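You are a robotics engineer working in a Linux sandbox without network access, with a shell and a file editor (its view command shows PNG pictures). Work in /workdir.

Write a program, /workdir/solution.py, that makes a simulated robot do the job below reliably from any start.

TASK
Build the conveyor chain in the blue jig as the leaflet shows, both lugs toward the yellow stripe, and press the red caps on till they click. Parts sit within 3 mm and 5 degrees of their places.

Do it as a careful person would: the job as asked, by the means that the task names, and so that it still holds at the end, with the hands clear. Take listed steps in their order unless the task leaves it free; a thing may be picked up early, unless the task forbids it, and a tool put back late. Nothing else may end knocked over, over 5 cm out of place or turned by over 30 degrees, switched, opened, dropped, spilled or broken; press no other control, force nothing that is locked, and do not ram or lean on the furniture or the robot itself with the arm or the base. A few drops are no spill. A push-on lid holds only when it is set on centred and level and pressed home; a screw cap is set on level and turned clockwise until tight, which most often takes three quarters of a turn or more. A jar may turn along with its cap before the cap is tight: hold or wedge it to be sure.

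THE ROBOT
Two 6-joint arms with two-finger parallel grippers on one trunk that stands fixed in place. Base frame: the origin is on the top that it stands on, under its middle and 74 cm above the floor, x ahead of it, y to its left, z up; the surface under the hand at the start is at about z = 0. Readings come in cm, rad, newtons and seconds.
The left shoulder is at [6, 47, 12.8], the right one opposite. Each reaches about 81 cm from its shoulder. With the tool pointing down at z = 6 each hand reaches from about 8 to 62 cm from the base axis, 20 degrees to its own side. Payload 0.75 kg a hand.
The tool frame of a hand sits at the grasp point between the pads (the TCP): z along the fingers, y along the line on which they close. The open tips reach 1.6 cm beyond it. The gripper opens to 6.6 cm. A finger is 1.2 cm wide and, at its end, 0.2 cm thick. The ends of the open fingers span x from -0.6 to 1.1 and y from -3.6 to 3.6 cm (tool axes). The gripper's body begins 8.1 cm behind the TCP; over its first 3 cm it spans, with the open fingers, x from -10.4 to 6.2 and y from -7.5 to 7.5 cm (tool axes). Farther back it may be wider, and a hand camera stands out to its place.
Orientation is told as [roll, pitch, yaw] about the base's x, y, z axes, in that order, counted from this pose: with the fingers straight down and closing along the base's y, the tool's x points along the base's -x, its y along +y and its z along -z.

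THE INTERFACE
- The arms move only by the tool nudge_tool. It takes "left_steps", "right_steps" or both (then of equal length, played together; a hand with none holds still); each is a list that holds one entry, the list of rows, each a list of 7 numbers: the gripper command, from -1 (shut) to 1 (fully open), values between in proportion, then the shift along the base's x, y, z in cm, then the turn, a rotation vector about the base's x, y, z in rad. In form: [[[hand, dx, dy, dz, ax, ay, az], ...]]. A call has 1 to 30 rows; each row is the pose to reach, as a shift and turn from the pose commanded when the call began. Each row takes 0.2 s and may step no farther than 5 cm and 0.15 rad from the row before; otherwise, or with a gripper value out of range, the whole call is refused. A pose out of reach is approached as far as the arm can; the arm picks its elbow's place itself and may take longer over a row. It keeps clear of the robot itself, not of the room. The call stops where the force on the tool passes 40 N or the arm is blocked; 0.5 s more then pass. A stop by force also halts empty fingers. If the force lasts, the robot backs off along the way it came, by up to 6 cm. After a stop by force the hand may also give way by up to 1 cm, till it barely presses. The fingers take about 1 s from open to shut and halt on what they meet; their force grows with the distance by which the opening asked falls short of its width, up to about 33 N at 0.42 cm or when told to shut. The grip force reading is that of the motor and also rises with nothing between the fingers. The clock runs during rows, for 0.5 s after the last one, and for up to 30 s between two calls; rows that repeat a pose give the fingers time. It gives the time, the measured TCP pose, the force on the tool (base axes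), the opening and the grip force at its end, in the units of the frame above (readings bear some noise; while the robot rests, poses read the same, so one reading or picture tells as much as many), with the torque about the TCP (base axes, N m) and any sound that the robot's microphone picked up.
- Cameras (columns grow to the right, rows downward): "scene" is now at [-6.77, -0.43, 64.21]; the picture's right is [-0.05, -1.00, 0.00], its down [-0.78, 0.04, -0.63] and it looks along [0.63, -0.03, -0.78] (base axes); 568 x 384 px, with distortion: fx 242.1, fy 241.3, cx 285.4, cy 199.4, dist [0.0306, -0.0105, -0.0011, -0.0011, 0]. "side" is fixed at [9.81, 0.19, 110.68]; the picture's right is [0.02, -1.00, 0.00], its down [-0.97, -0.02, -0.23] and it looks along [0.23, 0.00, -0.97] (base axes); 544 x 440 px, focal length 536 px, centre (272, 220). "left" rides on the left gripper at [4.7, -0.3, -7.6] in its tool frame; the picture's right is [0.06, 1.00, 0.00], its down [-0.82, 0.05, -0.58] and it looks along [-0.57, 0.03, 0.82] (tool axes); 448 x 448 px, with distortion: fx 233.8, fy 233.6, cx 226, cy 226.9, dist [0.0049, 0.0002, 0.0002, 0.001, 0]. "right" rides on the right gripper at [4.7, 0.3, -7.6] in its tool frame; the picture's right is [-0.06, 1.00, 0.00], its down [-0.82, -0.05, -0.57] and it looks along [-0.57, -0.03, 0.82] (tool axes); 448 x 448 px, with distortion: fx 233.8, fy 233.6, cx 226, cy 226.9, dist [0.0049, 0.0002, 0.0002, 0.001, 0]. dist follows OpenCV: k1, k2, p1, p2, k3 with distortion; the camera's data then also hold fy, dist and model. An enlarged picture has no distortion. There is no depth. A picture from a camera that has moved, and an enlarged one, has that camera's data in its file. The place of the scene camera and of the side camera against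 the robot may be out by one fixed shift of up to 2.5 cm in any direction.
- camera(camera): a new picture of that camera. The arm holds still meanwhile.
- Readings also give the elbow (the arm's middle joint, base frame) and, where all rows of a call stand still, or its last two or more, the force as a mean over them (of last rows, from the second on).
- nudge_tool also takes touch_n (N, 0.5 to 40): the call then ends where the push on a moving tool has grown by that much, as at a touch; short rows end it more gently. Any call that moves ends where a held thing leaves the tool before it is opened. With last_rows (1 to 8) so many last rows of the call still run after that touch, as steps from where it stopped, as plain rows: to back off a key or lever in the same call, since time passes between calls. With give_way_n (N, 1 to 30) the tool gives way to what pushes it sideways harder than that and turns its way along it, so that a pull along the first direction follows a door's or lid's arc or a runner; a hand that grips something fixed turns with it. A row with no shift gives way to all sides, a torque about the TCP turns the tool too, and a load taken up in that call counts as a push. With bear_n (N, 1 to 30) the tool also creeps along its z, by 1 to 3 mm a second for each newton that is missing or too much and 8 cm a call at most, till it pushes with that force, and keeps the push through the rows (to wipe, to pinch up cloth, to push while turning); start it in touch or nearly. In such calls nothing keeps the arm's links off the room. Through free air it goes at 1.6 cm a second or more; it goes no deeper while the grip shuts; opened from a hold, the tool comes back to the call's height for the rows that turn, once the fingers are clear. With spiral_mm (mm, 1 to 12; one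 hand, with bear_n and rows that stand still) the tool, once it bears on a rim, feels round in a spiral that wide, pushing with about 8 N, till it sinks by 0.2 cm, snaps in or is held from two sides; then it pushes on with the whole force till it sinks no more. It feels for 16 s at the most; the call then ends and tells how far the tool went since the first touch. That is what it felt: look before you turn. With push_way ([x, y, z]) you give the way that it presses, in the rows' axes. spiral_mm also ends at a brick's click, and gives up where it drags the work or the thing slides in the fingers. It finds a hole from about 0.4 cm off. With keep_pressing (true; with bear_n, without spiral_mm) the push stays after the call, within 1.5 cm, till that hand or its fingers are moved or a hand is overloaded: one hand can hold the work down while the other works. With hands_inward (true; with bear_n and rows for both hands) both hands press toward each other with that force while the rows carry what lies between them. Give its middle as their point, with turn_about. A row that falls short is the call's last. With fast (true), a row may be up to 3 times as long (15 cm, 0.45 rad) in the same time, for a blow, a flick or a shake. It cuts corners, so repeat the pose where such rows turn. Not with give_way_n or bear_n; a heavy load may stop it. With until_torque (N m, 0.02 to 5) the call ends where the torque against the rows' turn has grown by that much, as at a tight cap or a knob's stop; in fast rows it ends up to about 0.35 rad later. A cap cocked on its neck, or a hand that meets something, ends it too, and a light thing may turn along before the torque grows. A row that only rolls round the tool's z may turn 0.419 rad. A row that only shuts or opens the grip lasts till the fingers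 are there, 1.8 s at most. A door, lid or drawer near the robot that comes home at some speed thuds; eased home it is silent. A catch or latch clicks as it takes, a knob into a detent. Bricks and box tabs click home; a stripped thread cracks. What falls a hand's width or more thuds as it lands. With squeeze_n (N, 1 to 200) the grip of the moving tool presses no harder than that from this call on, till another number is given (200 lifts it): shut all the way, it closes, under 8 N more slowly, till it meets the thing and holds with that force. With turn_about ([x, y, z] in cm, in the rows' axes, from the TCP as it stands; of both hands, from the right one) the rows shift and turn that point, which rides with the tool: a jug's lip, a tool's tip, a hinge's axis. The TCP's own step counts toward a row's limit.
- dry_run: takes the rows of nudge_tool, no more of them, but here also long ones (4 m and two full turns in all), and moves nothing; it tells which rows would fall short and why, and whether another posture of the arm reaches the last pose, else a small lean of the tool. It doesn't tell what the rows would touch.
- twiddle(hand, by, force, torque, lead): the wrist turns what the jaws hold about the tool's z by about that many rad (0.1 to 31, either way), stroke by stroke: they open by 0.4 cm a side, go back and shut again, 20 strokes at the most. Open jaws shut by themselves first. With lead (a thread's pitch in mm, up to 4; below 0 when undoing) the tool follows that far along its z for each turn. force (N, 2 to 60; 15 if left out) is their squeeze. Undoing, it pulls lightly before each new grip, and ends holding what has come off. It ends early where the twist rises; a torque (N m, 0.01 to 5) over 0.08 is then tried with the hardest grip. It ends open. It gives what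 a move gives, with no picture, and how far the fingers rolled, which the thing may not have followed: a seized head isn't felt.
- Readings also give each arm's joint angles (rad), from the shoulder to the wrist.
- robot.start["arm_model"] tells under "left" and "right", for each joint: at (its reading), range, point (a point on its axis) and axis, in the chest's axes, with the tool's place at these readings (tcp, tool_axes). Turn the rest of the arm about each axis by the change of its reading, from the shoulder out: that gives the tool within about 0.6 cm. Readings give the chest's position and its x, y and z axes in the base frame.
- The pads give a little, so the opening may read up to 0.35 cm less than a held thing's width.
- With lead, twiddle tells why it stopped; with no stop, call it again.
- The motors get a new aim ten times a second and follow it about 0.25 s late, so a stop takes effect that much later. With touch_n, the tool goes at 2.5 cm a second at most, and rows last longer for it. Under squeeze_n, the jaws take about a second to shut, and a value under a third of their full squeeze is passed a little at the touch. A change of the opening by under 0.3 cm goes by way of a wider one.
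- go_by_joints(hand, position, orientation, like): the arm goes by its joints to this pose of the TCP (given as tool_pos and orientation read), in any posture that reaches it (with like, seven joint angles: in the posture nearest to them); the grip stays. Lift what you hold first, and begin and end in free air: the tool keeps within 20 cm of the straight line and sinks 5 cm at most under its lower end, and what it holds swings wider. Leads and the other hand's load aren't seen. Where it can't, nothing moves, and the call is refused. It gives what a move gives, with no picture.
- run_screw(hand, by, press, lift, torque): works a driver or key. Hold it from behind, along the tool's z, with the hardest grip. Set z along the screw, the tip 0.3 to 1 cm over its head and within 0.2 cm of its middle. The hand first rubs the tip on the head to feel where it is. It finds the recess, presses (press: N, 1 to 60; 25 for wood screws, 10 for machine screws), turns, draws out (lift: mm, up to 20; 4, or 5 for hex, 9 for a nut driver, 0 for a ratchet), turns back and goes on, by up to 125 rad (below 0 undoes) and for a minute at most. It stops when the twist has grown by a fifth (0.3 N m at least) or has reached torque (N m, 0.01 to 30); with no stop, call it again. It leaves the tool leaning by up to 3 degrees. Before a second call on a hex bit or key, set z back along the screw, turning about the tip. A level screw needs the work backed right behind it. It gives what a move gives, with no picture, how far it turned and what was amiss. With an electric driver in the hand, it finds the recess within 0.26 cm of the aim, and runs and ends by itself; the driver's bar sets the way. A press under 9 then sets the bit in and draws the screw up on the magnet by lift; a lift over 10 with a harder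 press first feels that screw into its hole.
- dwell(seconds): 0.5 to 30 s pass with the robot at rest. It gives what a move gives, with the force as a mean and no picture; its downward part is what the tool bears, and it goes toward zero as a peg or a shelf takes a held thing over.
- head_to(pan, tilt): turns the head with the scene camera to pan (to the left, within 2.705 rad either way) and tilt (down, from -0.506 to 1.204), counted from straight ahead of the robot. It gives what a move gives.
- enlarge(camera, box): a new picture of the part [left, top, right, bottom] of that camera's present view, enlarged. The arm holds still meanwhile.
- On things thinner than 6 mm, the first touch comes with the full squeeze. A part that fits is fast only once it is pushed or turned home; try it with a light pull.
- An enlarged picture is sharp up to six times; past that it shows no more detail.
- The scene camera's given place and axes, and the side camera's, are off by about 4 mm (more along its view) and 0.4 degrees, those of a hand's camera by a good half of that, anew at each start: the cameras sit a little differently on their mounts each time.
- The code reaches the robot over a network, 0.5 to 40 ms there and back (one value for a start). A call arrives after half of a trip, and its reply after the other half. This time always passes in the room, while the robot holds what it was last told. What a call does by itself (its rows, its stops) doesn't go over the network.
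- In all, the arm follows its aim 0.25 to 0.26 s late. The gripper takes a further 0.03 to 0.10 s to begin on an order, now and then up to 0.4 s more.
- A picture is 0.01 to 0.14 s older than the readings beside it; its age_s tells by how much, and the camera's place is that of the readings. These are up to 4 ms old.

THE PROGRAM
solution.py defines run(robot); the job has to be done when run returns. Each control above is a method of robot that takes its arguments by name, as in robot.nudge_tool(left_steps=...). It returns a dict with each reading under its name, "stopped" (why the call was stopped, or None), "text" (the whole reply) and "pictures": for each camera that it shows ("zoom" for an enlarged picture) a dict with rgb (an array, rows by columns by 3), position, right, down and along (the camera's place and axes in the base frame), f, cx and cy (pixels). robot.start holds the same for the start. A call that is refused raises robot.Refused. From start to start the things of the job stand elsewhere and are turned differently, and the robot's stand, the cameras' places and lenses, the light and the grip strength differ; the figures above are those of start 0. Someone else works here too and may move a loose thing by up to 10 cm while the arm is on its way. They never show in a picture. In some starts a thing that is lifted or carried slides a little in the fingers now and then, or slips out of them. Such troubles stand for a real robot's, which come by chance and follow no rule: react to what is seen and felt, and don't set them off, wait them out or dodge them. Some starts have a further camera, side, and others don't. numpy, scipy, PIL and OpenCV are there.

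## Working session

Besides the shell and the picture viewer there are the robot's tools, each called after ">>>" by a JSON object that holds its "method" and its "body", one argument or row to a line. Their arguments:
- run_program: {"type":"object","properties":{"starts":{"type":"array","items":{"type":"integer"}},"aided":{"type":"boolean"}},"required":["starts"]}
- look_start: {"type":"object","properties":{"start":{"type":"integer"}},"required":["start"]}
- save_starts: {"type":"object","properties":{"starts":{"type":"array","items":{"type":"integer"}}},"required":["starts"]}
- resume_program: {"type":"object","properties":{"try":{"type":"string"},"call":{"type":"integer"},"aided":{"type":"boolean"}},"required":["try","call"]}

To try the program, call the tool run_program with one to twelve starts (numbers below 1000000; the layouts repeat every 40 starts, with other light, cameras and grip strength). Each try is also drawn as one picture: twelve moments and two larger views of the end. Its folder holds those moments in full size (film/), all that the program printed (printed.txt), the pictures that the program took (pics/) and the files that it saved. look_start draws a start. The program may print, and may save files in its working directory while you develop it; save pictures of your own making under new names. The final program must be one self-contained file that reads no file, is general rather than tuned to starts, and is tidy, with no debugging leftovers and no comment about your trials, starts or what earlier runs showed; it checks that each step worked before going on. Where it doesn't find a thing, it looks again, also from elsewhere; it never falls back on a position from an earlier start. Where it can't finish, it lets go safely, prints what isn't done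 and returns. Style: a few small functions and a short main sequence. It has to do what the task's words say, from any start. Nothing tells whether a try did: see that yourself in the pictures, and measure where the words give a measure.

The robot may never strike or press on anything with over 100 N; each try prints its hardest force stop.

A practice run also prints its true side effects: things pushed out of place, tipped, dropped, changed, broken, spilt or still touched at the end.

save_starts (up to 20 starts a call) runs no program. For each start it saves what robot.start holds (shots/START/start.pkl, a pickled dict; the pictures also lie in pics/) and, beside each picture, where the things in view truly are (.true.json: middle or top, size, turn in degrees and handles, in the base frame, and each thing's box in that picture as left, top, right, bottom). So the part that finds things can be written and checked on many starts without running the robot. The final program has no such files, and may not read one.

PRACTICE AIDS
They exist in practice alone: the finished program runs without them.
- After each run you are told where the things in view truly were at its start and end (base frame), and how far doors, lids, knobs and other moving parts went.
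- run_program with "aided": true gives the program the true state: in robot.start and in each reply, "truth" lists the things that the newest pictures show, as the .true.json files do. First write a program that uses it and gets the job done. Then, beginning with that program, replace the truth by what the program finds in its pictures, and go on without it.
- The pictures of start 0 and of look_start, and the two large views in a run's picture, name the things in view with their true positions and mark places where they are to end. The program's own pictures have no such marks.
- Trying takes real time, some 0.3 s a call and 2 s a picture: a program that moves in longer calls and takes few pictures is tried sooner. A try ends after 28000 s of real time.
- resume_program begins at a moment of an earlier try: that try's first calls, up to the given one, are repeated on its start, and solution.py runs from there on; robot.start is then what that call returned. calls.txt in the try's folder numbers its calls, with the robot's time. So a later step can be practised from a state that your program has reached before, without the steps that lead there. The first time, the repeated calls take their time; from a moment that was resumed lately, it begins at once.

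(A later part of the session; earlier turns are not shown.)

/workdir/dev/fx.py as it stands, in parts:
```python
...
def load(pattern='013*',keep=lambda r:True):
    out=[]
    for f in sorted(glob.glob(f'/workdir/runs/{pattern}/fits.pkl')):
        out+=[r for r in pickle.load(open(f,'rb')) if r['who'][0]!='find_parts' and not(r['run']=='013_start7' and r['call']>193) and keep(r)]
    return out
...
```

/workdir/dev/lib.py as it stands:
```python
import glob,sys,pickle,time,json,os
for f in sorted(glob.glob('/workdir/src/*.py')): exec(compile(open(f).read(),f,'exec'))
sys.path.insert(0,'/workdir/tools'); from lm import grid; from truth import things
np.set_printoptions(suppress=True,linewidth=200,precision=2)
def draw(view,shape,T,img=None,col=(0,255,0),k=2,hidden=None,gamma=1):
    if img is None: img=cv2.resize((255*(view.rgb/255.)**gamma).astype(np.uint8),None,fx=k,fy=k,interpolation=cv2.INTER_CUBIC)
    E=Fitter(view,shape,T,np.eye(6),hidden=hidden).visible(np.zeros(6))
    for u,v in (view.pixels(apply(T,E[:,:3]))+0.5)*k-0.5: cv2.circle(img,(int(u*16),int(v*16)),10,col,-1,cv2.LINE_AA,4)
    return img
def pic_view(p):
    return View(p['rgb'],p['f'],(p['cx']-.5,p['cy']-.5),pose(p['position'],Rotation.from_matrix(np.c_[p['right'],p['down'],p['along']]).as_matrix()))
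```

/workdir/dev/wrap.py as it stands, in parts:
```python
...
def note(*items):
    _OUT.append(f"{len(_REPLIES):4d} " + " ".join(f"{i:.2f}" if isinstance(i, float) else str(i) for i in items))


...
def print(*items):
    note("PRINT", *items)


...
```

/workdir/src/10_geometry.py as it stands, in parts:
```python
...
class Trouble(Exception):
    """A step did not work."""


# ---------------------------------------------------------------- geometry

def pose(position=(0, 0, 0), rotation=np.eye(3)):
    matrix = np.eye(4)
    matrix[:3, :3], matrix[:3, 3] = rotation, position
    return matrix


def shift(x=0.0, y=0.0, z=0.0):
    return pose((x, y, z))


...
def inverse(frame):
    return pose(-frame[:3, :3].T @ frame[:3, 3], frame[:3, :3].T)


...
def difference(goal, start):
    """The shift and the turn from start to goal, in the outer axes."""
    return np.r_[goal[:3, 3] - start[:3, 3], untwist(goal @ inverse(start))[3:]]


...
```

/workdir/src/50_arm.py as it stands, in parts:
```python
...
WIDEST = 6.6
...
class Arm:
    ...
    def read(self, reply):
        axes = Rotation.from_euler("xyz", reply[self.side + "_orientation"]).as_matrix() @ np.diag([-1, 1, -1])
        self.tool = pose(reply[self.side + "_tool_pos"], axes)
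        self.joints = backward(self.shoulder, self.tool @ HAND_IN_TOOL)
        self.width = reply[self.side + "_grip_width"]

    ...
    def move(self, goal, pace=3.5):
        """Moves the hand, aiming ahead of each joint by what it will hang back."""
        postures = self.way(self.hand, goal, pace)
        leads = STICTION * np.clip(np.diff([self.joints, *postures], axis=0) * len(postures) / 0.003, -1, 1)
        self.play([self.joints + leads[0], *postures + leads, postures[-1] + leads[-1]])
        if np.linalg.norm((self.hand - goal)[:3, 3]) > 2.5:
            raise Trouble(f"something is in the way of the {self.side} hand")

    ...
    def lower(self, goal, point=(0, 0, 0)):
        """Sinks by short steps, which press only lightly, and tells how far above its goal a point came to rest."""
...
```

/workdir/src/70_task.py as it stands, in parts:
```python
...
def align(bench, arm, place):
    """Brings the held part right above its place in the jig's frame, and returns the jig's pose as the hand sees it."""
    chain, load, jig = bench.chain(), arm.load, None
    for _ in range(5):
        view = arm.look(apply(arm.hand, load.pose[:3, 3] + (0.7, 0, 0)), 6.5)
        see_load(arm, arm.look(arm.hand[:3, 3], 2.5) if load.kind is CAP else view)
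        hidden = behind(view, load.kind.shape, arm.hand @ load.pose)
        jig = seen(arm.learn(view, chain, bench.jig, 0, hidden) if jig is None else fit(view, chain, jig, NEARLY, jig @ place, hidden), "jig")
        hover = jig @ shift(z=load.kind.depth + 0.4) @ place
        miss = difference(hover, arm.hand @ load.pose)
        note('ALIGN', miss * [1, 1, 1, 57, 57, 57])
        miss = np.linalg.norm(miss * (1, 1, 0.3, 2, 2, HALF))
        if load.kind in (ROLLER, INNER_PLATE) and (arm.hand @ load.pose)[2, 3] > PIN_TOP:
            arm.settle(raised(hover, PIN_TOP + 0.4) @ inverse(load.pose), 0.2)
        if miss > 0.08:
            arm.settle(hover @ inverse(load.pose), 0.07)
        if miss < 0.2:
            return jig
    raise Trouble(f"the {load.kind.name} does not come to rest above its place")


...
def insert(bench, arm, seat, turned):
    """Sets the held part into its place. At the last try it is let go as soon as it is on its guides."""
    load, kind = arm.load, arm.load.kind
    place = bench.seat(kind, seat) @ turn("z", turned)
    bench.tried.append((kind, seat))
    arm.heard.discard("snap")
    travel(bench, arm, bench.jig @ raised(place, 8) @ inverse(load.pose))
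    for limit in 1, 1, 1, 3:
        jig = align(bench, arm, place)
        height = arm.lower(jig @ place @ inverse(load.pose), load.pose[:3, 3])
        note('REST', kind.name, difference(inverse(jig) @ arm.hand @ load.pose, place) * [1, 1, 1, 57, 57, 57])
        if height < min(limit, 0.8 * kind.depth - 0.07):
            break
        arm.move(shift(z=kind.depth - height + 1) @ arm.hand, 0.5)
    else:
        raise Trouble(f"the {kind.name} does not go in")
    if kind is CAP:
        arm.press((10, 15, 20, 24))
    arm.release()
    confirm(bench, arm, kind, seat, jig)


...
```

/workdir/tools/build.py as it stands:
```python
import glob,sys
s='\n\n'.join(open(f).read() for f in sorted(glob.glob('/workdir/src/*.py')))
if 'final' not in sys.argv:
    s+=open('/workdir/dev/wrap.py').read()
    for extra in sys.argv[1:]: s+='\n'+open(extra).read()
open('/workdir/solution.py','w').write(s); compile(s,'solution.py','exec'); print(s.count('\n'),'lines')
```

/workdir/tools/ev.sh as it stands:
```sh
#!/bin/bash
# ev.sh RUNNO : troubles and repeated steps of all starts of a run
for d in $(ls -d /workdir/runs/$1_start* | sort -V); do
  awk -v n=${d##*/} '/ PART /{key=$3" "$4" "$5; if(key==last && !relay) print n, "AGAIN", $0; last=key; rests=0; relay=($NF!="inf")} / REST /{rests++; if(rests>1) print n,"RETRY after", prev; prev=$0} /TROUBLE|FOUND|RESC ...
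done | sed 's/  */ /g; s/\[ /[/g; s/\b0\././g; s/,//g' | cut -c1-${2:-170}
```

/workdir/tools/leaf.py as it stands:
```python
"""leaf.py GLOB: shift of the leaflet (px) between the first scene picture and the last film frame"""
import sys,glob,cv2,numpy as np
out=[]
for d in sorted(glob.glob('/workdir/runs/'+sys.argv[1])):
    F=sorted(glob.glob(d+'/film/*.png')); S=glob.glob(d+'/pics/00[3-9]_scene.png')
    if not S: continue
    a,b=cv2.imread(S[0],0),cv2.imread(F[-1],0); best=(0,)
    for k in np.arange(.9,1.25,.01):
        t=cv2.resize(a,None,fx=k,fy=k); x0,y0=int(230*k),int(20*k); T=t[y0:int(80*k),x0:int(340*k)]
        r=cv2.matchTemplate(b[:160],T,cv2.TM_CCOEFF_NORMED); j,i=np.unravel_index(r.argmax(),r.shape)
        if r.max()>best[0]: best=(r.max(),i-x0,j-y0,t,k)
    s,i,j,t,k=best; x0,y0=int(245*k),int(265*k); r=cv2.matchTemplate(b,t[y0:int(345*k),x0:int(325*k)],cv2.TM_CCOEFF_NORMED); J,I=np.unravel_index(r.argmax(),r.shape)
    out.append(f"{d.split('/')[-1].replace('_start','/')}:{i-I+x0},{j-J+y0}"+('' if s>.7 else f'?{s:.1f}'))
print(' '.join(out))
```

```bash
cd /workdir && cat dev/replay.py | head -40; cat > dev/j.py <<'E'
exec(open('/workdir/dev/lib.py').read())
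def show(run,a,b):
    start,R,_=pickle.load(open(glob.glob(f'/workdir/runs/{run}/log.pkl')[0],'rb'))
    for i in range(a-1,b):
        n,o,r=R[i]
        if n!='nudge_tool': continue
        side=list(o)[0][:-6]; rows=np.array(o[side+'_steps'][0])
        print(i+1,r['time'],r[side+'_joint angles'],r[side+'_tool_pos'],r[side+'_contact_force'],r[side+'_ft_torque'],len(rows),rows[0,1:4],rows[-1,1:4])
show('019_start46',275,284);show('019_start58',410,417)
E
python dev/j.py
```

```text
"""replay.py SRCDIR RUN...: replays recorded runs with the code that made them and stores the inputs of every hand-camera fit"""
import sys,glob,pickle,cv2,numpy as np,types
def replies(d):
    start,R,S=pickle.load(open(d+'/log.pkl','rb'))
    num=lambda f:int(f.split('/')[-1].split('_')[0])
    Z=sorted(glob.glob(d+'/pics/*zoom.png'),key=num); C=sorted(glob.glob(d+'/pics/*scene.png'),key=num)
    for name,key,F in (('enlarge','zoom',Z),('camera','scene',C)):
        for r,f in zip([r for r in R if r[0]==name][::-1],F[::-1]): r[2]['pictures'][key]['file']=f
    return start,R
class Stub:
    Refused=KeyError
    def __init__(s,d): s.start,s.R=replies(d); s.i=0
    def __getattr__(s,name):
        def call(**o):
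            n,_,r=s.R[s.i]; s.i+=1; assert n==name,(s.i,n,name)
            r=dict(r,pictures={k:dict(p,rgb=cv2.imread(p['file'])[...,::-1].copy()) for k,p in r['pictures'].items() if 'file' in p})
            if r['pictures']: s.file=list(r['pictures'].values())[0]['file']
            return r
        return call
if __name__=='__main__':
  for run in sys.argv[2:]:
    M=types.ModuleType('m'); sys.modules['m']=M; G=M.__dict__
    for f in sorted(glob.glob(sys.argv[1]+'/*.py')): exec(compile(open(f).read(),f,'exec'),G)
    d='/workdir/runs/'+run; rob=Stub(d); out=[]; cur={}
    def note(*a):
        if a[0]=='PART': cur.update(kind=a[1],seat=a[2],side=a[4])
    G['note']=note; G['print']=lambda *a:None
    pk=lambda s:(s.edges.astype(np.float32),getattr(s,'posts',[]),s.solids)
    fit0,look0,behind0=G['fit'],G['Arm'].look,G['behind']
    def behind(view,shape,place,margin=0.05):
        f=behind0(view,shape,place,margin); f.args=(pk(shape),place.copy(),margin); return f
    def look(s,*a):
        v=look0(s,*a); v.tag=dict(call=rob.i,file=rob.file,joints=s.joints.copy(),side=s.side,width=s.width); v.arm=s; return v
    def fit(view,shape,guess,cov,pivot=None,hidden=None):
        found=fit0(view,shape,guess,cov,pivot,hidden)
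        if hasattr(view,'tag'):
            who=[sys._getframe(k).f_code.co_name for k in (1,2)]
            out.append(dict(cur,**view.tag,run=run,who=who,focal=view.focal,centre=view.centre,camera=view.camera.copy(),mount=view.arm.mount,clear=np.packbits(view.clear),shape=pk(shape),guess=guess.copy(),cov=cov,pivot=pivot,hidden=getattr(hidden,'args',None),pose=found.pose.copy(),support=found.support,offset=found.offset))
        return found
    G['fit'],G['Arm'].look,G['behind']=fit,look,behind
276 449.5 [1.065, 0.738, 0.0, 1.019, -0.056, 0.991, 0.012] [36.75, 6.52, 6.96] [0.1, 1.0, 1.4] [-0.1, 0.05, 0.0] 5 [-0.78  0.8   2.98] [-0.05 -0.03  0.02]
277 451.0 [1.065, 0.749, 0.0, 1.026, -0.058, 0.974, 0.017] [36.83, 6.63, 6.23] [-1.4, -1.4, 3.6] [-0.13, 0.02, 0.06] 5 [-0.38  0.22 -0.01] [-0.39  0.27 -0.91]
278 452.6 [1.065, 0.749, 0.0, 1.031, -0.058, 0.958, 0.017] [36.87, 6.75, 6.11] [-0.4, 0.4, 11.2] [-0.22, 0.26, -0.08] 5 [0.11 0.05 0.19] [ 0.01 -0.   -0.73]
279 454.3 [1.065, 0.75, 0.0, 0.988, -0.058, 1.009, 0.017] [36.97, 6.84, 7.22] [-0.8, 0.5, -3.1] [0.04, 0.0, -0.06] 6 [0.41 0.45 2.89] [0.4  0.39 4.42]
281 456.1 [1.072, 0.7, 0.0, 1.077, -0.063, 0.892, 0.023] [36.66, 7.29, 7.99] [2.0, 3.9, 10.4] [-0.14, 0.09, 0.04] 5 [-0.73  0.3   0.15] [-0.02 -0.54 -2.82]
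282 457.7 [1.065, 0.707, 0.0, 1.115, -0.063, 0.883, 0.016] [36.68, 6.32, 6.19] [0.8, 2.8, 4.1] [-0.06, 0.0, 0.03] 5 [-0.64  0.25  2.01] [ 0.07 -0.59 -0.96]
283 459.2 [1.061, 0.709, 0.0, 1.103, -0.059, 0.892, 0.019] [36.9, 6.38, 6.53] [-0.4, 0.7, 3.4] [-0.15, 0.05, 0.07] 5 [-0.67  1.09  3.56] [0.05 0.25 0.59]
284 461.4 [1.061, 0.684, 0.0, 0.997, -0.056, 1.03, 0.012] [37.03, 6.42, 10.84] [-0.8, 0.6, -4.1] [0.08, -0.03, -0.07] 6 [-0.05  0.59  2.06] [-0.08  0.4   6.8 ]
410 645.7 [1.182, 0.668, 0.0, 0.953, 0.075, 1.358, 2.747] [26.05, -5.8, 11.48] [-3.8, 11.1, -3.2] [-0.07, -0.09, -0.07] 27 [-0.08  0.01 -0.78] [ -8.21 -32.7   -0.67]
411 647.2 [1.18, 0.677, 0.0, 1.025, 0.075, 1.281, 2.749] [26.13, -5.65, 8.88] [-1.5, 5.2, -0.6] [-0.03, -0.04, 0.1] 5 [ 0.96  0.26 -0.17] [-0.06  0.15 -2.92]
413 649.2 [1.169, 0.672, 0.0, 1.059, 0.108, 1.234, 2.719] [26.14, -5.76, 8.23] [-0.5, 0.7, 0.9] [-0.02, -0.05, 0.04] 5 [1.14 0.1  1.95] [ 0.1   0.04 -0.79]
414 650.7 [1.159, 0.665, 0.0, 1.091, 0.108, 1.19, 2.714] [26.82, -5.65, 7.7] [3.0, -2.7, 12.4] [0.2, 0.08, 0.01] 5 [1.15 0.11 1.31] [ 0.09  0.1  -1.43]
415 652.2 [1.173, 0.688, 0.0, 1.096, 0.112, 1.196, 2.709] [25.93, -5.64, 6.34] [2.2, -1.5, 7.8] [0.14, 0.02, 0.08] 5 [0.53 0.02 1.92] [-0.53  0.01 -0.82]
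416 653.8 [1.169, 0.688, 0.0, 1.093, 0.112, 1.196, 2.712] [26.02, -5.63, 6.34] [-0.3, -1.2, 1.8] [0.08, 0.0, 0.05] 5 [1.3 0.  3.1] [0.24 0.   0.36]
417 656.0 [1.169, 0.654, 0.0, 0.965, 0.112, 1.356, 2.721] [26.02, -5.61, 11.92] [-0.8, -0.2, -3.8] [-0.1, -0.01, -0.05] 6 [ 0.52 -0.26  1.91] [ 0.41 -0.02  7.59]
```

```bash
cd /workdir && python tools/leaf.py '019_start*'; cat tools/sub.py; cat dev/drop.py | head -60
```

```text
019/41:0,0 019/42:0,0 019/44:0,-1 019/46:0,-1 019/47:0,-1 019/53:0,-1 019/54:0,-1 019/55:0,-1 019/56:0,0 019/57:0,0 019/58:0,-1 019/83:0,0
def sub(f,a,b):
    f='/workdir/'+f; s=open(f).read(); assert s.count(a)==1,(f,a,s.count(a)); open(f,'w').write(s.replace(a,b))


def _pack(view):
    return dict(rgb=view.rgb, focal=view.focal, centre=view.centre, camera=view.camera.copy(), clear=np.packbits(view.clear))


def _run(robot):
    random = np.random.default_rng(int(robot.start["pictures"]["scene"]["rgb"].sum()) % 100000)
    bench, data = Bench(robot), []
    try:
        for arm in bench.arms:
            arm.move(arm.home)
        survey(bench)
        data.append(dict(what="first", view=_pack(bench.overviews[0]), jig=bench.jig, leaflet=bench.leaflet, eye=bench.eye, rack=bench.rack))
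        for batch in range(3):
            dropped = []
            for kind in random.permutation(KINDS):
                parts = [p for p in bench.loose if p.kind is kind and p.flat]
                if not parts:
                    continue
                part = parts[random.integers(len(parts))]
                over = random.random() < 0.3
                target = bench.jig @ shift(random.uniform(-17, 17), random.uniform(-4, 4), 6) if over else part.pose
                grasp = best_grasp(bench.arms, kind, part.pose, target, bench.obstacles(part))
                if grasp.cost > 10:
                    over, grasp = False, best_grasp(bench.arms, kind, part.pose, part.pose, bench.obstacles(part))
                if grasp.cost > 10:
                    continue
                arm = grasp.arm
                try:
                    pick(bench, part, grasp)
                    arm.move(raised(arm.hand, random.uniform(8, 10)), 1.5)
                    if over:
                        travel(bench, arm, raised(grasp.hand(target @ turn("z", grasp.turned)), 10.1))
                    tilted = arm.hand @ turn("y", random.uniform(-0.5, 0.5)) @ turn("x", random.uniform(-0.3, 0.3))
                    if awkwardness(arm, tilted, finger_points(grasp.handle), bench.obstacles()) < 5:
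                        arm.move(tilted)
                    where = apply(arm.hand, arm.load.pose[:3, 3])
                    arm.load, arm.opening = None, min(grasp.handle.width + random.uniform(0.3, 1.5), 6)
                    arm.move(shift(*random.uniform(-3, 3, 2), 2) @ arm.hand, random.uniform(0.6, 1.5))
                    arm.grip(6.6)
                    dropped.append(Part(kind, shift(*where[:2]), False))
                    note("DROP", kind.name, where, over)
                except Trouble as trouble:
                    note("TROUBLE", trouble)
                    clear_hands(bench)
            clear_hands(bench)
            truth = robot.camera(camera="scene")["truth"]
            truth = truth["things"] if isinstance(truth, dict) and "things" in truth else truth
            view = next(bench.scene_views())
            data.append(dict(what="head", view=_pack(view), truth=truth, known=[(p.kind.name, p.pose, p.flat) for p in bench.loose],
                             dropped=[(p.kind.name, p.pose) for p in dropped]))
            for part in dropped:
                kind = part.kind
                try:
                    spots = [np.array(t["centre"][:2]) + bench.jig[:2, 3] - np.array([26.5, 4]) - 5 * np.round((bench.jig[:2, 3] - (26.5, 4)) / 5) for t in truth if t["name"] == kind.name]
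                except Exception:
                    spots = []
                spots = [s for s in spots if all(np.linalg.norm(s - p.pose[:2, 3]) > 2 for p in bench.loose if p.kind is kind)]
                spots = spots or bench.suspect_spots(kind)[:1]
```

```bash
cd /workdir && python - <<'E'
import sys; sys.path.insert(0,'tools'); from sub import sub
sub('src/10_geometry.py','''    """A step did not work."""
''','''    """A step did not work."""


class Blocked(Trouble):
    """Something keeps a hand from its goal."""
''')
s=open('src/50_arm.py').read().replace('raise Trouble(f"something is in the way','raise Blocked(f"something is in the way'); open('src/50_arm.py','w').write(s)
sub('src/70_task.py','''@ inverse(load.pose), 0.2)
''','''@ inverse(load.pose), 0.2)
            arm.move(hover @ inverse(load.pose), 0.4)
''')
sub('src/70_task.py','''        jig = align(bench, arm, place)
        height = arm.lower(jig @ place @ inverse(load.pose), load.pose[:3, 3])
        note('REST', kind.name, difference(inverse(jig) @ arm.hand @ load.pose, place) * [1, 1, 1, 57, 57, 57])
        if height < min(limit, 0.8 * kind.depth - 0.07):
            break
        arm.move(shift(z=kind.depth - height + 1) @ arm.hand, 0.5)
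''','''        with suppress(Blocked):
            jig = align(bench, arm, place)
            height = arm.lower(jig @ place @ inverse(load.pose), load.pose[:3, 3])
            note('REST', kind.name, difference(inverse(jig) @ arm.hand @ load.pose, place) * [1, 1, 1, 57, 57, 57])
            if height < min(limit, 0.8 * kind.depth - 0.07):
                break
        arm.move(shift(z=1 + max(kind.level + kind.depth - (arm.hand @ load.pose)[2, 3], 0)) @ arm.hand, 0.5)
''')
E
cat > dev/fault.py <<'E'


_F = dict(count=None)
_pick0, _run0 = pick, _run
_RATE = {"pin link": .25, "bush link": .2, "roller": .08, "inner plate": .15, "lug plate": .3, "cap": .2}


def pick(bench, part, grasp):
    _pick0(bench, part, grasp)
    r = _F["random"]
    _F["count"] = int(r.choice([r.integers(2, 8), r.integers(8, 24)])) if r.random() < _RATE[part.kind.name] and not part.slack else None
    _F["width"] = grasp.handle.width


class _Faulty:
    def __init__(self, robot):
        self._robot = robot

    def __getattr__(self, name):
        return getattr(self._robot, name)

    def nudge_tool(self, **options):
        (key, (rows,)), = options.items()
        if _F["count"] is not None and sys._getframe(3).f_code.co_name == "travel":
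            k = _F["count"]
            _F["count"] = k - len(rows) if k >= len(rows) else None
            if k < len(rows):
                rows = ([list(r) for r in rows] + [list(rows[-1]) for _ in range(k + 10 - len(rows))])[:30]
                for row in rows[k:k + 3]:
                    row[0] = 2 * (_F["width"] + 0.6) / WIDEST - 1
                note("INJECT", k, len(rows))
        return self._robot.nudge_tool(**{key: [rows]})


def _run(robot):
    _F["random"] = np.random.default_rng(int(robot.start["pictures"]["scene"]["rgb"].sum()) % 100000)
    _run0(_Faulty(robot))
E
python tools/build.py dev/fault.py; sed -i 's/TROUBLE|FOUND/TROUBLE|SPOT|FOUND/' tools/ev.sh
```

```text
1580 lines
```

>>> {"method": "run_program", "body": {
  "starts": [80,81,82,85,88,89,90,91]
}}

```text
start 80: the program ran to its end; ended at 1289 s after 838 calls; force stops 0; side effects: none; picture: runs/020_start80/film.png
truly, at the start (base frame, cm): pin link middle [27.1, 6.5, 2.3], turned 130.0 degrees; lug plate middle [30.3, -27.1, 1.4], turned -86.0 degrees; pin link middle [18.5, 29.2, 2.3], turned 144.0 degrees; lug plate middle [55.2, -36.1, 1.4], turned -59.0 degrees; bush link middle [58.0, 30.7, 1.4], turned 152.0 degrees; inner plate middle [33.7, 38.7, 1.6], turned -106.0 degrees; bush link middle [45.9, 9.6, 1.4], turned -53.0 degrees; inner plate middle [39.5, 36.9, 1.6], turned -109.0 degrees; bush link middle [45.3, 0.7, 1.4], turned 16.0 degrees; inner plate middle [45.2, 35.1, 1.6], turned -106.0 degrees; chain roller middle [43.4, -17.3, 0.9], turned 3.0 degrees; chain roller middle [23.8, -30.9, 0.9], turned -7.0 degrees; chain roller middle [46.7, -27.5, 0.9], turned 107.0 degrees; chain roller middle [45.0, -7.8, 0.9], turned 4.0 degrees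; chain roller middle [61.4, -24.6, 0.9], turned 150.0 degrees; chain roller middle [49.0, -16.4, 0.9], turned 80.0 degrees
truly, at the end (base frame, cm): pin link middle [36.5, -2.2, 3.8], turned 91.0 degrees; lug plate middle [36.9, 10.3, 6.0], turned -90.0 degrees; pin link middle [36.5, 10.3, 3.8], turned 90.0 degrees; lug plate middle [37.0, -2.3, 6.0], turned -89.0 degrees; bush link middle [36.5, 16.6, 3.2], turned -90.0 degrees; inner plate middle [36.5, 16.6, 4.4], turned -90.0 degrees; bush link middle [36.5, 4.0, 3.3], turned -90.0 degrees; inner plate middle [36.5, 4.0, 4.4], turned -90.0 degrees; bush link middle [36.5, -8.6, 3.2], turned 90.0 degrees; inner plate middle [36.6, -8.6, 4.4], turned -90.0 degrees; chain roller middle [36.5, 7.1, 3.2], turned 59.0 degrees; chain roller middle [36.5, -11.7, 3.2], turned -157.0 degrees; chain roller middle [36.6, -5.4, 3.2], turned 136.0 degrees; chain roller middle [36.5, 19.7, 3.2], turned 78.0 degrees; chain roller middle [36.5, 0.9, 3.2], turned -179.0 degrees; chain roller middle [36.5, 13.5, 3.2], turned 170.0 degrees
leaflet [ 0.  0. -0.] snaps 4 pops 0 calls 838 troubles 0 parts 24 rests 22

start 81: the program ran to its end; ended at 1286 s after 809 calls; force stops 0; side effects: none; picture: runs/020_start81/film.png
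truly, at the start (base frame, cm): pin link middle [15.3, 23.7, 2.3], turned 132.0 degrees; lug plate middle [28.2, -35.3, 1.4], turned -163.0 degrees; pin link middle [22.0, 7.1, 2.3], turned -6.0 degrees; lug plate middle [63.5, -34.5, 1.4], turned 42.0 degrees; bush link middle [42.8, 14.0, 1.4], turned -43.0 degrees; inner plate middle [39.3, 26.9, 1.6], turned -76.0 degrees; bush link middle [23.8, -2.0, 1.4], turned 137.0 degrees; inner plate middle [45.1, 28.2, 1.6], turned -79.0 degrees; bush link middle [44.1, -9.0, 1.4], turned 96.0 degrees; inner plate middle [50.9, 29.6, 1.6], turned -76.0 degrees; chain roller middle [23.6, -47.4, 0.9], turned 175.0 degrees; chain roller middle [15.6, -17.6, 0.9], turned -57.0 degrees; chain roller middle [30.3, -23.2, 0.9], turned 59.0 degrees; chain roller middle [50.9, -35.4, 0.9], turned -68.0 degrees; chain roller middle [23.4, -12.6, 0.9], turned -159.0 degrees; chain roller middle [38.1, -45.8, 0.9], turned 65.0 degrees
truly, at the end (base frame, cm): pin link middle [36.5, 0.3, 3.8], turned -90.0 degrees; lug plate middle [37.0, -12.3, 6.0], turned -90.0 degrees; pin link middle [36.5, -12.3, 3.8], turned 90.0 degrees; lug plate middle [37.0, 0.4, 6.0], turned -90.0 degrees; bush link middle [36.5, 6.6, 3.2], turned -90.0 degrees; inner plate middle [36.4, -18.6, 4.4], turned -90.0 degrees; bush link middle [36.5, -5.9, 3.3], turned -90.0 degrees; inner plate middle [36.5, -6.0, 4.4], turned 90.0 degrees; bush link middle [36.5, -18.6, 3.2], turned -90.0 degrees; inner plate middle [36.5, 6.6, 4.4], turned 90.0 degrees; chain roller middle [36.5, -21.7, 3.2], turned 52.0 degrees; chain roller middle [36.5, 3.5, 3.2], turned 158.0 degrees; chain roller middle [36.5, -2.8, 3.2], turned -45.0 degrees; chain roller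 middle [36.4, -9.1, 3.2], turned 113.0 degrees; chain roller middle [36.5, 9.8, 3.2], turned -143.0 degrees; chain roller middle [36.5, -15.5, 3.2], turned -100.0 degrees
leaflet [-0. -0. -0.] snaps 4 pops 0 calls 809 troubles 1 parts 23 rests 21

start 82: the program ran to its end; ended at 1195 s after 793 calls; force stops 0; side effects: none; picture: runs/020_start82/film.png
truly, at the start (base frame, cm): pin link middle [22.7, 3.1, 2.3], turned -27.0 degrees; lug plate middle [25.1, -27.3, 1.4], turned 23.0 degrees; pin link middle [16.8, 28.4, 2.3], turned -27.0 degrees; lug plate middle [24.8, -44.4, 1.4], turned 149.0 degrees; bush link middle [12.9, 19.8, 1.4], turned -19.0 degrees; inner plate middle [39.6, 27.3, 1.6], turned -94.0 degrees; bush link middle [40.5, -2.2, 1.4], turned -16.0 degrees; inner plate middle [45.6, 26.8, 1.6], turned -97.0 degrees; bush link middle [49.7, -32.4, 1.4], turned -129.0 degrees; inner plate middle [51.6, 26.3, 1.6], turned -94.0 degrees; chain roller middle [37.8, -21.4, 0.9], turned 73.0 degrees; chain roller middle [34.7, -31.1, 0.9], turned -151.0 degrees; chain roller middle [42.1, -12.7, 0.9], turned 62.0 degrees; chain roller middle [16.6, -31.0, 0.9], turned 85.0 degrees; chain roller middle [23.1, -5.8, 0.9], turned -21.0 degrees; chain roller middle [47.6, -41.9, 0.9], turned -107.0 degrees
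truly, at the end (base frame, cm): pin link middle [31.6, -7.2, 3.8], turned -90.0 degrees; lug plate middle [32.0, 5.3, 6.0], turned -90.0 degrees; pin link middle [31.4, 5.3, 3.8], turned 90.0 degrees; lug plate middle [32.1, -7.3, 6.0], turned -90.0 degrees; bush link middle [31.5, 11.6, 3.2], turned 90.0 degrees; inner plate middle [31.5, 11.6, 4.4], turned -90.0 degrees; bush link middle [31.5, -0.9, 3.3], turned 91.0 degrees; inner plate middle [31.5, -1.0, 4.4], turned 90.0 degrees; bush link middle [31.6, -13.6, 3.2], turned -91.0 degrees; inner plate middle [31.6, -13.6, 4.4], turned -91.0 degrees; chain roller middle [31.4, 2.2, 3.2], turned -31.0 degrees; chain roller middle [31.6, -10.4, 3.2], turned -1.0 degrees; chain roller middle [31.5, 8.5, 3.2], turned 93.0 degrees; chain roller middle [31.6, -4.1, 3.2], turned -80.0 degrees; chain roller middle [31.5, 14.7, 3.2], turned -50.0 degrees; chain roller middle [31.5, -16.8, 3.2], turned -137.0 degrees
leaflet [-0.  -0.9 -0. ] snaps 4 pops 0 calls 793 troubles 3 parts 23 rests 21

start 85: the program ran to its end; ended at 979 s after 631 calls; force stops 0; side effects: none; picture: runs/020_start85/film.png
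truly, at the start (base frame, cm): pin link middle [13.0, 23.8, 2.3], turned -133.0 degrees; lug plate middle [43.4, -39.8, 1.4], turned 56.0 degrees; pin link middle [26.9, 31.3, 2.3], turned 99.0 degrees; lug plate middle [27.1, 9.4, 1.4], turned -107.0 degrees; bush link middle [18.6, 11.4, 1.4], turned 63.0 degrees; inner plate middle [45.9, 36.8, 1.6], turned -103.0 degrees; bush link middle [44.8, 18.4, 1.4], turned -23.0 degrees; inner plate middle [51.7, 35.4, 1.6], turned -106.0 degrees; bush link middle [44.3, 3.4, 1.4], turned -108.0 degrees; inner plate middle [57.5, 34.0, 1.6], turned -103.0 degrees; chain roller middle [46.8, -12.6, 0.9], turned 13.0 degrees; chain roller middle [39.1, -18.2, 0.9], turned -97.0 degrees; chain roller middle [47.8, -30.7, 0.9], turned -72.0 degrees; chain roller middle [30.4, -19.8, 0.9], turned -178.0 degrees; chain roller middle [17.5, -14.4, 0.9], turned 2.0 degrees; chain roller middle [66.1, -23.4, 0.9], turned 176.0 degrees
truly, at the end (base frame, cm): pin link middle [36.5, -2.3, 3.8], turned 90.0 degrees; lug plate middle [37.0, -2.3, 6.0], turned -89.0 degrees; pin link middle [36.4, 10.3, 3.8], turned -90.0 degrees; lug plate middle [36.9, 10.3, 6.0], turned -90.0 degrees; bush link middle [36.5, 4.0, 3.3], turned 90.0 degrees; inner plate middle [36.4, 16.5, 4.4], turned 90.0 degrees; bush link middle [36.5, 16.6, 3.2], turned 89.0 degrees; inner plate middle [36.5, 4.0, 4.4], turned -90.0 degrees; bush link middle [36.5, -8.6, 3.2], turned -90.0 degrees; inner plate middle [36.5, -8.7, 4.4], turned -90.0 degrees; chain roller middle [36.5, 19.7, 3.2], turned 133.0 degrees; chain roller middle [36.5, 7.1, 3.2], turned -128.0 degrees; chain roller middle [36.5, -11.8, 3.2], turned -131.0 degrees; chain roller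 middle [36.5, 0.8, 3.2], turned 46.0 degrees; chain roller middle [36.4, 13.4, 3.2], turned 152.0 degrees; chain roller middle [36.5, -5.4, 3.2], turned -78.0 degrees
leaflet [-0.  0. -0.] snaps 4 pops 0 calls 631 troubles 0 parts 21 rests 20

start 88: the program ran to its end; ended at 1085 s after 704 calls; force stops 0; side effects: none; picture: runs/020_start88/film.png
truly, at the start (base frame, cm): pin link middle [15.6, -10.7, 2.3], turned 172.0 degrees; lug plate middle [24.2, -19.3, 1.4], turned -4.0 degrees; pin link middle [32.7, 39.9, 2.3], turned 122.0 degrees; lug plate middle [39.8, -26.5, 1.4], turned -161.0 degrees; bush link middle [46.5, 18.0, 1.4], turned -107.0 degrees; inner plate middle [44.2, 32.6, 1.6], turned -85.0 degrees; bush link middle [46.0, 3.9, 1.4], turned -86.0 degrees; inner plate middle [50.2, 32.9, 1.6], turned -88.0 degrees; bush link middle [47.5, -9.1, 1.4], turned -86.0 degrees; inner plate middle [56.2, 33.3, 1.6], turned -85.0 degrees; chain roller middle [64.1, -24.2, 0.9], turned -84.0 degrees; chain roller middle [20.6, -3.8, 0.9], turned 64.0 degrees; chain roller middle [57.5, -26.5, 0.9], turned -65.0 degrees; chain roller middle [48.8, -41.6, 0.9], turned -100.0 degrees; chain roller middle [42.7, -33.4, 0.9], turned -104.0 degrees; chain roller middle [20.3, -28.1, 0.9], turned -53.0 degrees
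truly, at the end (base frame, cm): pin link middle [36.5, -2.3, 3.8], turned -90.0 degrees; lug plate middle [37.0, 10.4, 6.0], turned -90.0 degrees; pin link middle [36.5, 10.3, 3.8], turned -90.0 degrees; lug plate middle [37.0, -2.3, 6.0], turned -91.0 degrees; bush link middle [36.5, 16.6, 3.2], turned 90.0 degrees; inner plate middle [36.4, -8.6, 4.4], turned 91.0 degrees; bush link middle [36.5, 4.0, 3.3], turned -90.0 degrees; inner plate middle [36.5, 4.0, 4.4], turned -90.0 degrees; bush link middle [36.4, -8.6, 3.2], turned -89.0 degrees; inner plate middle [36.5, 16.6, 4.4], turned -89.0 degrees; chain roller middle [36.5, 13.5, 3.2], turned -85.0 degrees; chain roller middle [36.5, 19.8, 3.2], turned -54.0 degrees; chain roller middle [36.5, 7.2, 3.2], turned -65.0 degrees; chain roller middle [36.5, -11.8, 3.2], turned -130.0 degrees; chain roller middle [36.4, -5.4, 3.2], turned 77.0 degrees; chain roller middle [36.5, 0.9, 3.2], turned 171.0 degrees
leaflet [ 0. -0.  0.] snaps 4 pops 0 calls 704 troubles 0 parts 21 rests 22

start 89: the program ran to its end; ended at 999 s after 665 calls; force stops 0; side effects: none; picture: runs/020_start89/film.png
truly, at the start (base frame, cm): pin link middle [10.7, 24.5, 2.3], turned -113.0 degrees; lug plate middle [27.7, -29.8, 1.4], turned 3.0 degrees; pin link middle [26.7, 27.5, 2.3], turned 176.0 degrees; lug plate middle [29.1, 2.1, 1.4], turned -140.0 degrees; bush link middle [45.1, 16.4, 1.4], turned -131.0 degrees; inner plate middle [37.5, 32.7, 1.6], turned -92.0 degrees; bush link middle [27.8, 16.1, 1.4], turned -14.0 degrees; inner plate middle [43.5, 32.3, 1.6], turned -95.0 degrees; bush link middle [45.4, -6.5, 1.4], turned -96.0 degrees; inner plate middle [49.5, 32.0, 1.6], turned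 -92.0 degrees; chain roller middle [42.5, -15.5, 0.9], turned 139.0 degrees; chain roller middle [65.9, -25.9, 0.9], turned -65.0 degrees; chain roller middle [43.7, -27.0, 0.9], turned -26.0 degrees; chain roller middle [24.3, -7.4, 0.9], turned 100.0 degrees; chain roller middle [34.6, -20.3, 0.9], turned 93.0 degrees; chain roller middle [22.2, -15.5, 0.9], turned -124.0 degrees
truly, at the end (base frame, cm): pin link middle [36.5, -2.3, 3.8], turned 90.0 degrees; lug plate middle [37.0, -2.3, 6.0], turned -90.0 degrees; pin link middle [36.5, 10.3, 3.8], turned -90.0 degrees; lug plate middle [37.0, 10.3, 6.0], turned -90.0 degrees; bush link middle [36.5, 16.6, 3.2], turned -90.0 degrees; inner plate middle [36.4, 16.6, 4.4], turned -90.0 degrees; bush link middle [36.4, 4.0, 3.3], turned -90.0 degrees; inner plate middle [36.4, 4.0, 4.4], turned -91.0 degrees; bush link middle [36.5, -8.6, 3.2], turned -90.0 degrees; inner plate middle [36.5, -8.6, 4.4], turned -90.0 degrees; chain roller middle [36.4, 7.1, 3.2], turned 18.0 degrees; chain roller middle [36.5, -5.4, 3.2], turned 13.0 degrees; chain roller middle [36.5, -11.8, 3.2], turned -175.0 degrees; chain roller middle [36.4, 19.7, 3.2], turned -79.0 degrees; chain roller middle [36.4, 0.9, 3.2], turned -42.0 degrees; chain roller middle [36.5, 13.4, 3.2], turned 27.0 degrees
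leaflet [ 0.  0. -0.] snaps 4 pops 0 calls 665 troubles 0 parts 20 rests 21

start 90: the program ran to its end; ended at 1024 s after 672 calls; force stops 0; side effects: none; picture: runs/020_start90/film.png
truly, at the start (base frame, cm): pin link middle [12.1, 4.7, 2.3], turned 67.0 degrees; lug plate middle [19.9, -22.9, 1.4], turned -133.0 degrees; pin link middle [28.9, 8.1, 2.3], turned 141.0 degrees; lug plate middle [31.4, -21.3, 1.4], turned 75.0 degrees; bush link middle [45.3, 24.2, 1.4], turned -116.0 degrees; inner plate middle [30.6, 39.9, 1.6], turned -112.0 degrees; bush link middle [45.8, 10.6, 1.4], turned 157.0 degrees; inner plate middle [36.2, 37.5, 1.6], turned -115.0 degrees; bush link middle [48.9, -3.6, 1.4], turned -67.0 degrees; inner plate middle [41.7, 35.1, 1.6], turned -112.0 degrees; chain roller middle [22.7, -37.0, 0.9], turned 150.0 degrees; chain roller middle [22.6, -3.2, 0.9], turned -166.0 degrees; chain roller middle [47.6, -20.7, 0.9], turned 148.0 degrees; chain roller middle [58.3, -25.6, 0.9], turned 157.0 degrees; chain roller middle [21.0, -13.0, 0.9], turned -121.0 degrees; chain roller middle [59.0, -33.3, 0.9], turned -13.0 degrees
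truly, at the end (base frame, cm): pin link middle [36.5, -2.2, 3.8], turned -89.0 degrees; lug plate middle [37.0, -2.2, 6.0], turned -89.0 degrees; pin link middle [36.5, 10.4, 3.8], turned 90.0 degrees; lug plate middle [37.0, 10.4, 6.0], turned -91.0 degrees; bush link middle [36.5, 16.7, 3.2], turned 90.0 degrees; inner plate middle [36.5, 16.6, 4.4], turned -90.0 degrees; bush link middle [36.5, 4.1, 3.3], turned 90.0 degrees; inner plate middle [36.5, 4.1, 4.4], turned -90.0 degrees; bush link middle [36.5, -8.6, 3.2], turned -90.0 degrees; inner plate middle [36.5, -8.6, 4.4], turned 90.0 degrees; chain roller middle [36.5, -11.7, 3.2], turned -32.0 degrees; chain roller middle [36.5, 19.8, 3.2], turned -122.0 degrees; chain roller middle [36.5, 7.2, 3.2], turned 178.0 degrees; chain roller middle [36.5, 0.9, 3.2], turned -157.0 degrees; chain roller middle [36.4, 13.5, 3.2], turned 62.0 degrees; chain roller middle [36.5, -5.5, 3.2], turned 91.0 degrees
leaflet [ 0. -0. -0.] snaps 4 pops 0 calls 672 troubles 0 parts 21 rests 21

start 91: the program ran to its end; ended at 956 s after 626 calls; force stops 0; side effects: none; picture: runs/020_start91/film.png
truly, at the start (base frame, cm): pin link middle [6.0, 32.5, 2.3], turned 35.0 degrees; lug plate middle [17.8, -11.6, 1.4], turned -66.0 degrees; pin link middle [39.5, 16.8, 2.3], turned -97.0 degrees; lug plate middle [26.5, -21.3, 1.4], turned -81.0 degrees; bush link middle [54.7, 42.0, 1.4], turned 115.0 degrees; inner plate middle [31.1, 40.0, 1.6], turned -100.0 degrees; bush link middle [11.9, 2.8, 1.4], turned 52.0 degrees; inner plate middle [37.0, 38.8, 1.6], turned -103.0 degrees; bush link middle [42.8, -15.2, 1.4], turned 95.0 degrees; inner plate middle [42.9, 37.6, 1.6], turned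 -100.0 degrees; chain roller middle [55.4, -27.0, 0.9], turned -1.0 degrees; chain roller middle [0.2, -20.5, 0.9], turned 9.0 degrees; chain roller middle [54.9, -20.9, 0.9], turned 57.0 degrees; chain roller middle [36.9, -4.3, 0.9], turned 123.0 degrees; chain roller middle [46.3, -34.8, 0.9], turned 28.0 degrees; chain roller middle [19.2, -22.6, 0.9], turned -111.0 degrees
truly, at the end (base frame, cm): pin link middle [31.5, 10.3, 3.8], turned 90.0 degrees; lug plate middle [32.0, 10.3, 6.0], turned -91.0 degrees; pin link middle [31.5, -2.3, 3.8], turned -90.0 degrees; lug plate middle [32.1, -2.3, 6.0], turned -90.0 degrees; bush link middle [31.5, 16.6, 3.2], turned -90.0 degrees; inner plate middle [31.5, 16.6, 4.4], turned -89.0 degrees; bush link middle [31.5, 4.0, 3.3], turned -89.0 degrees; inner plate middle [31.5, 4.1, 4.4], turned -89.0 degrees; bush link middle [31.5, -8.6, 3.2], turned 90.0 degrees; inner plate middle [31.5, -8.5, 4.4], turned -91.0 degrees; chain roller middle [31.6, -5.4, 3.2], turned -17.0 degrees; chain roller middle [31.5, 13.5, 3.2], turned 130.0 degrees; chain roller middle [31.5, 7.2, 3.2], turned 43.0 degrees; chain roller middle [31.4, 19.7, 3.2], turned -75.0 degrees; chain roller middle [31.5, -11.7, 3.2], turned -32.0 degrees; chain roller middle [31.6, 0.9, 3.2], turned 100.0 degrees
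leaflet [ 0.   0.  -0.1] snaps 4 pops 0 calls 626 troubles 1 parts 21 rests 20
```

```bash
cd /workdir && grep -c INJECT runs/020*/out.txt; bash tools/ev.sh 020
```

```text
runs/020_start80/out.txt:0
runs/020_start81/out.txt:0
runs/020_start82/out.txt:0
runs/020_start85/out.txt:0
runs/020_start88/out.txt:0
runs/020_start89/out.txt:0
runs/020_start90/out.txt:0
runs/020_start91/out.txt:0
020_start80 AGAIN 53 PART pin link -1 [36.56 10.73 1.7 ] left .01 [. -90. .] inf
020_start80 RETRY after 190 REST bush link [.15 .13 4.07 .63 -.14 -. ]
020_start81 66 TROUBLE the pin link is not seen where it should be
020_start81 81 SPOT [25.25 12.23] .00 [25.13 12.1 -.03 -.01 .01 -.2 ]
020_start81 AGAIN 81 PART pin link 1 [25.13 12.1 -.03] right .88 [28. 70. 180.] inf
020_start81 RETRY after 287 REST roller [-.12 .12 1.82 .26 .46 -.38]
020_start82 426 TROUBLE the inner plate does not go in
020_start82 432 l move 669.40 [22.29 3.43 10.81] [3.83 3.85 .81 -2.19 5.35 8.94] w 2.73 F [2.7 12.6 14.1] the left forearm leant on something up to 32 N hardest press of 
020_start82 434 l move 671.90 [22.28 3.4 10.82] [3.82 3.82 .82 -2.18 5.28 8.86] w 2.73 F [2.4 12.9 15.0] the left forearm leant on something up to 33 N hardest press of b
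020_start82 478 SPOT [19.52 9.73] .00 [18.44 9.06 -.1 .01 . -.66]
020_start82 AGAIN 478 PART inner plate 2 [18.44 9.06 -.1 ] right 1.12 [-25. . .] inf
020_start82 511 TROUBLE something is in the way of the left hand
020_start82 AGAIN 530 PART inner plate 0 [45.45 26.51 1.4 ] left .17 [. . .] inf
020_start82 708 TROUBLE the cap is not seen where it should be
020_start82 725 SPOT [7.22 -29.29] .06 [7.06 -29.43 .14 . -.01 . ]
020_start82 AGAIN 725 PART cap .50 [7.06 -29.43 .14] right 1.08 [-12. 90. 240.] inf
020_start88 RETRY after 81 REST pin link [-.13 .14 .39 .15 .45 .04]
020_start88 RETRY after 332 REST roller [-.02 .01 1.66 .1 -.1 -.15]
020_start89 RETRY after 342 REST roller [-.08 .14 1.7 .36 .45 -.05]
020_start90 RETRY after 95 REST bush link [-.22 -.14 4.11 .21 .14 -.02]
020_start91 57 TROUBLE the pin link is not seen where it should be
020_start91 73 SPOT [43.72 8.5 ] .03 [43.62 8.46 .1 -.01 .01 -2.14]
020_start91 AGAIN 73 PART pin link 1 [43.62 8.46 .1 ] left .20 [10. 100. .] inf
```

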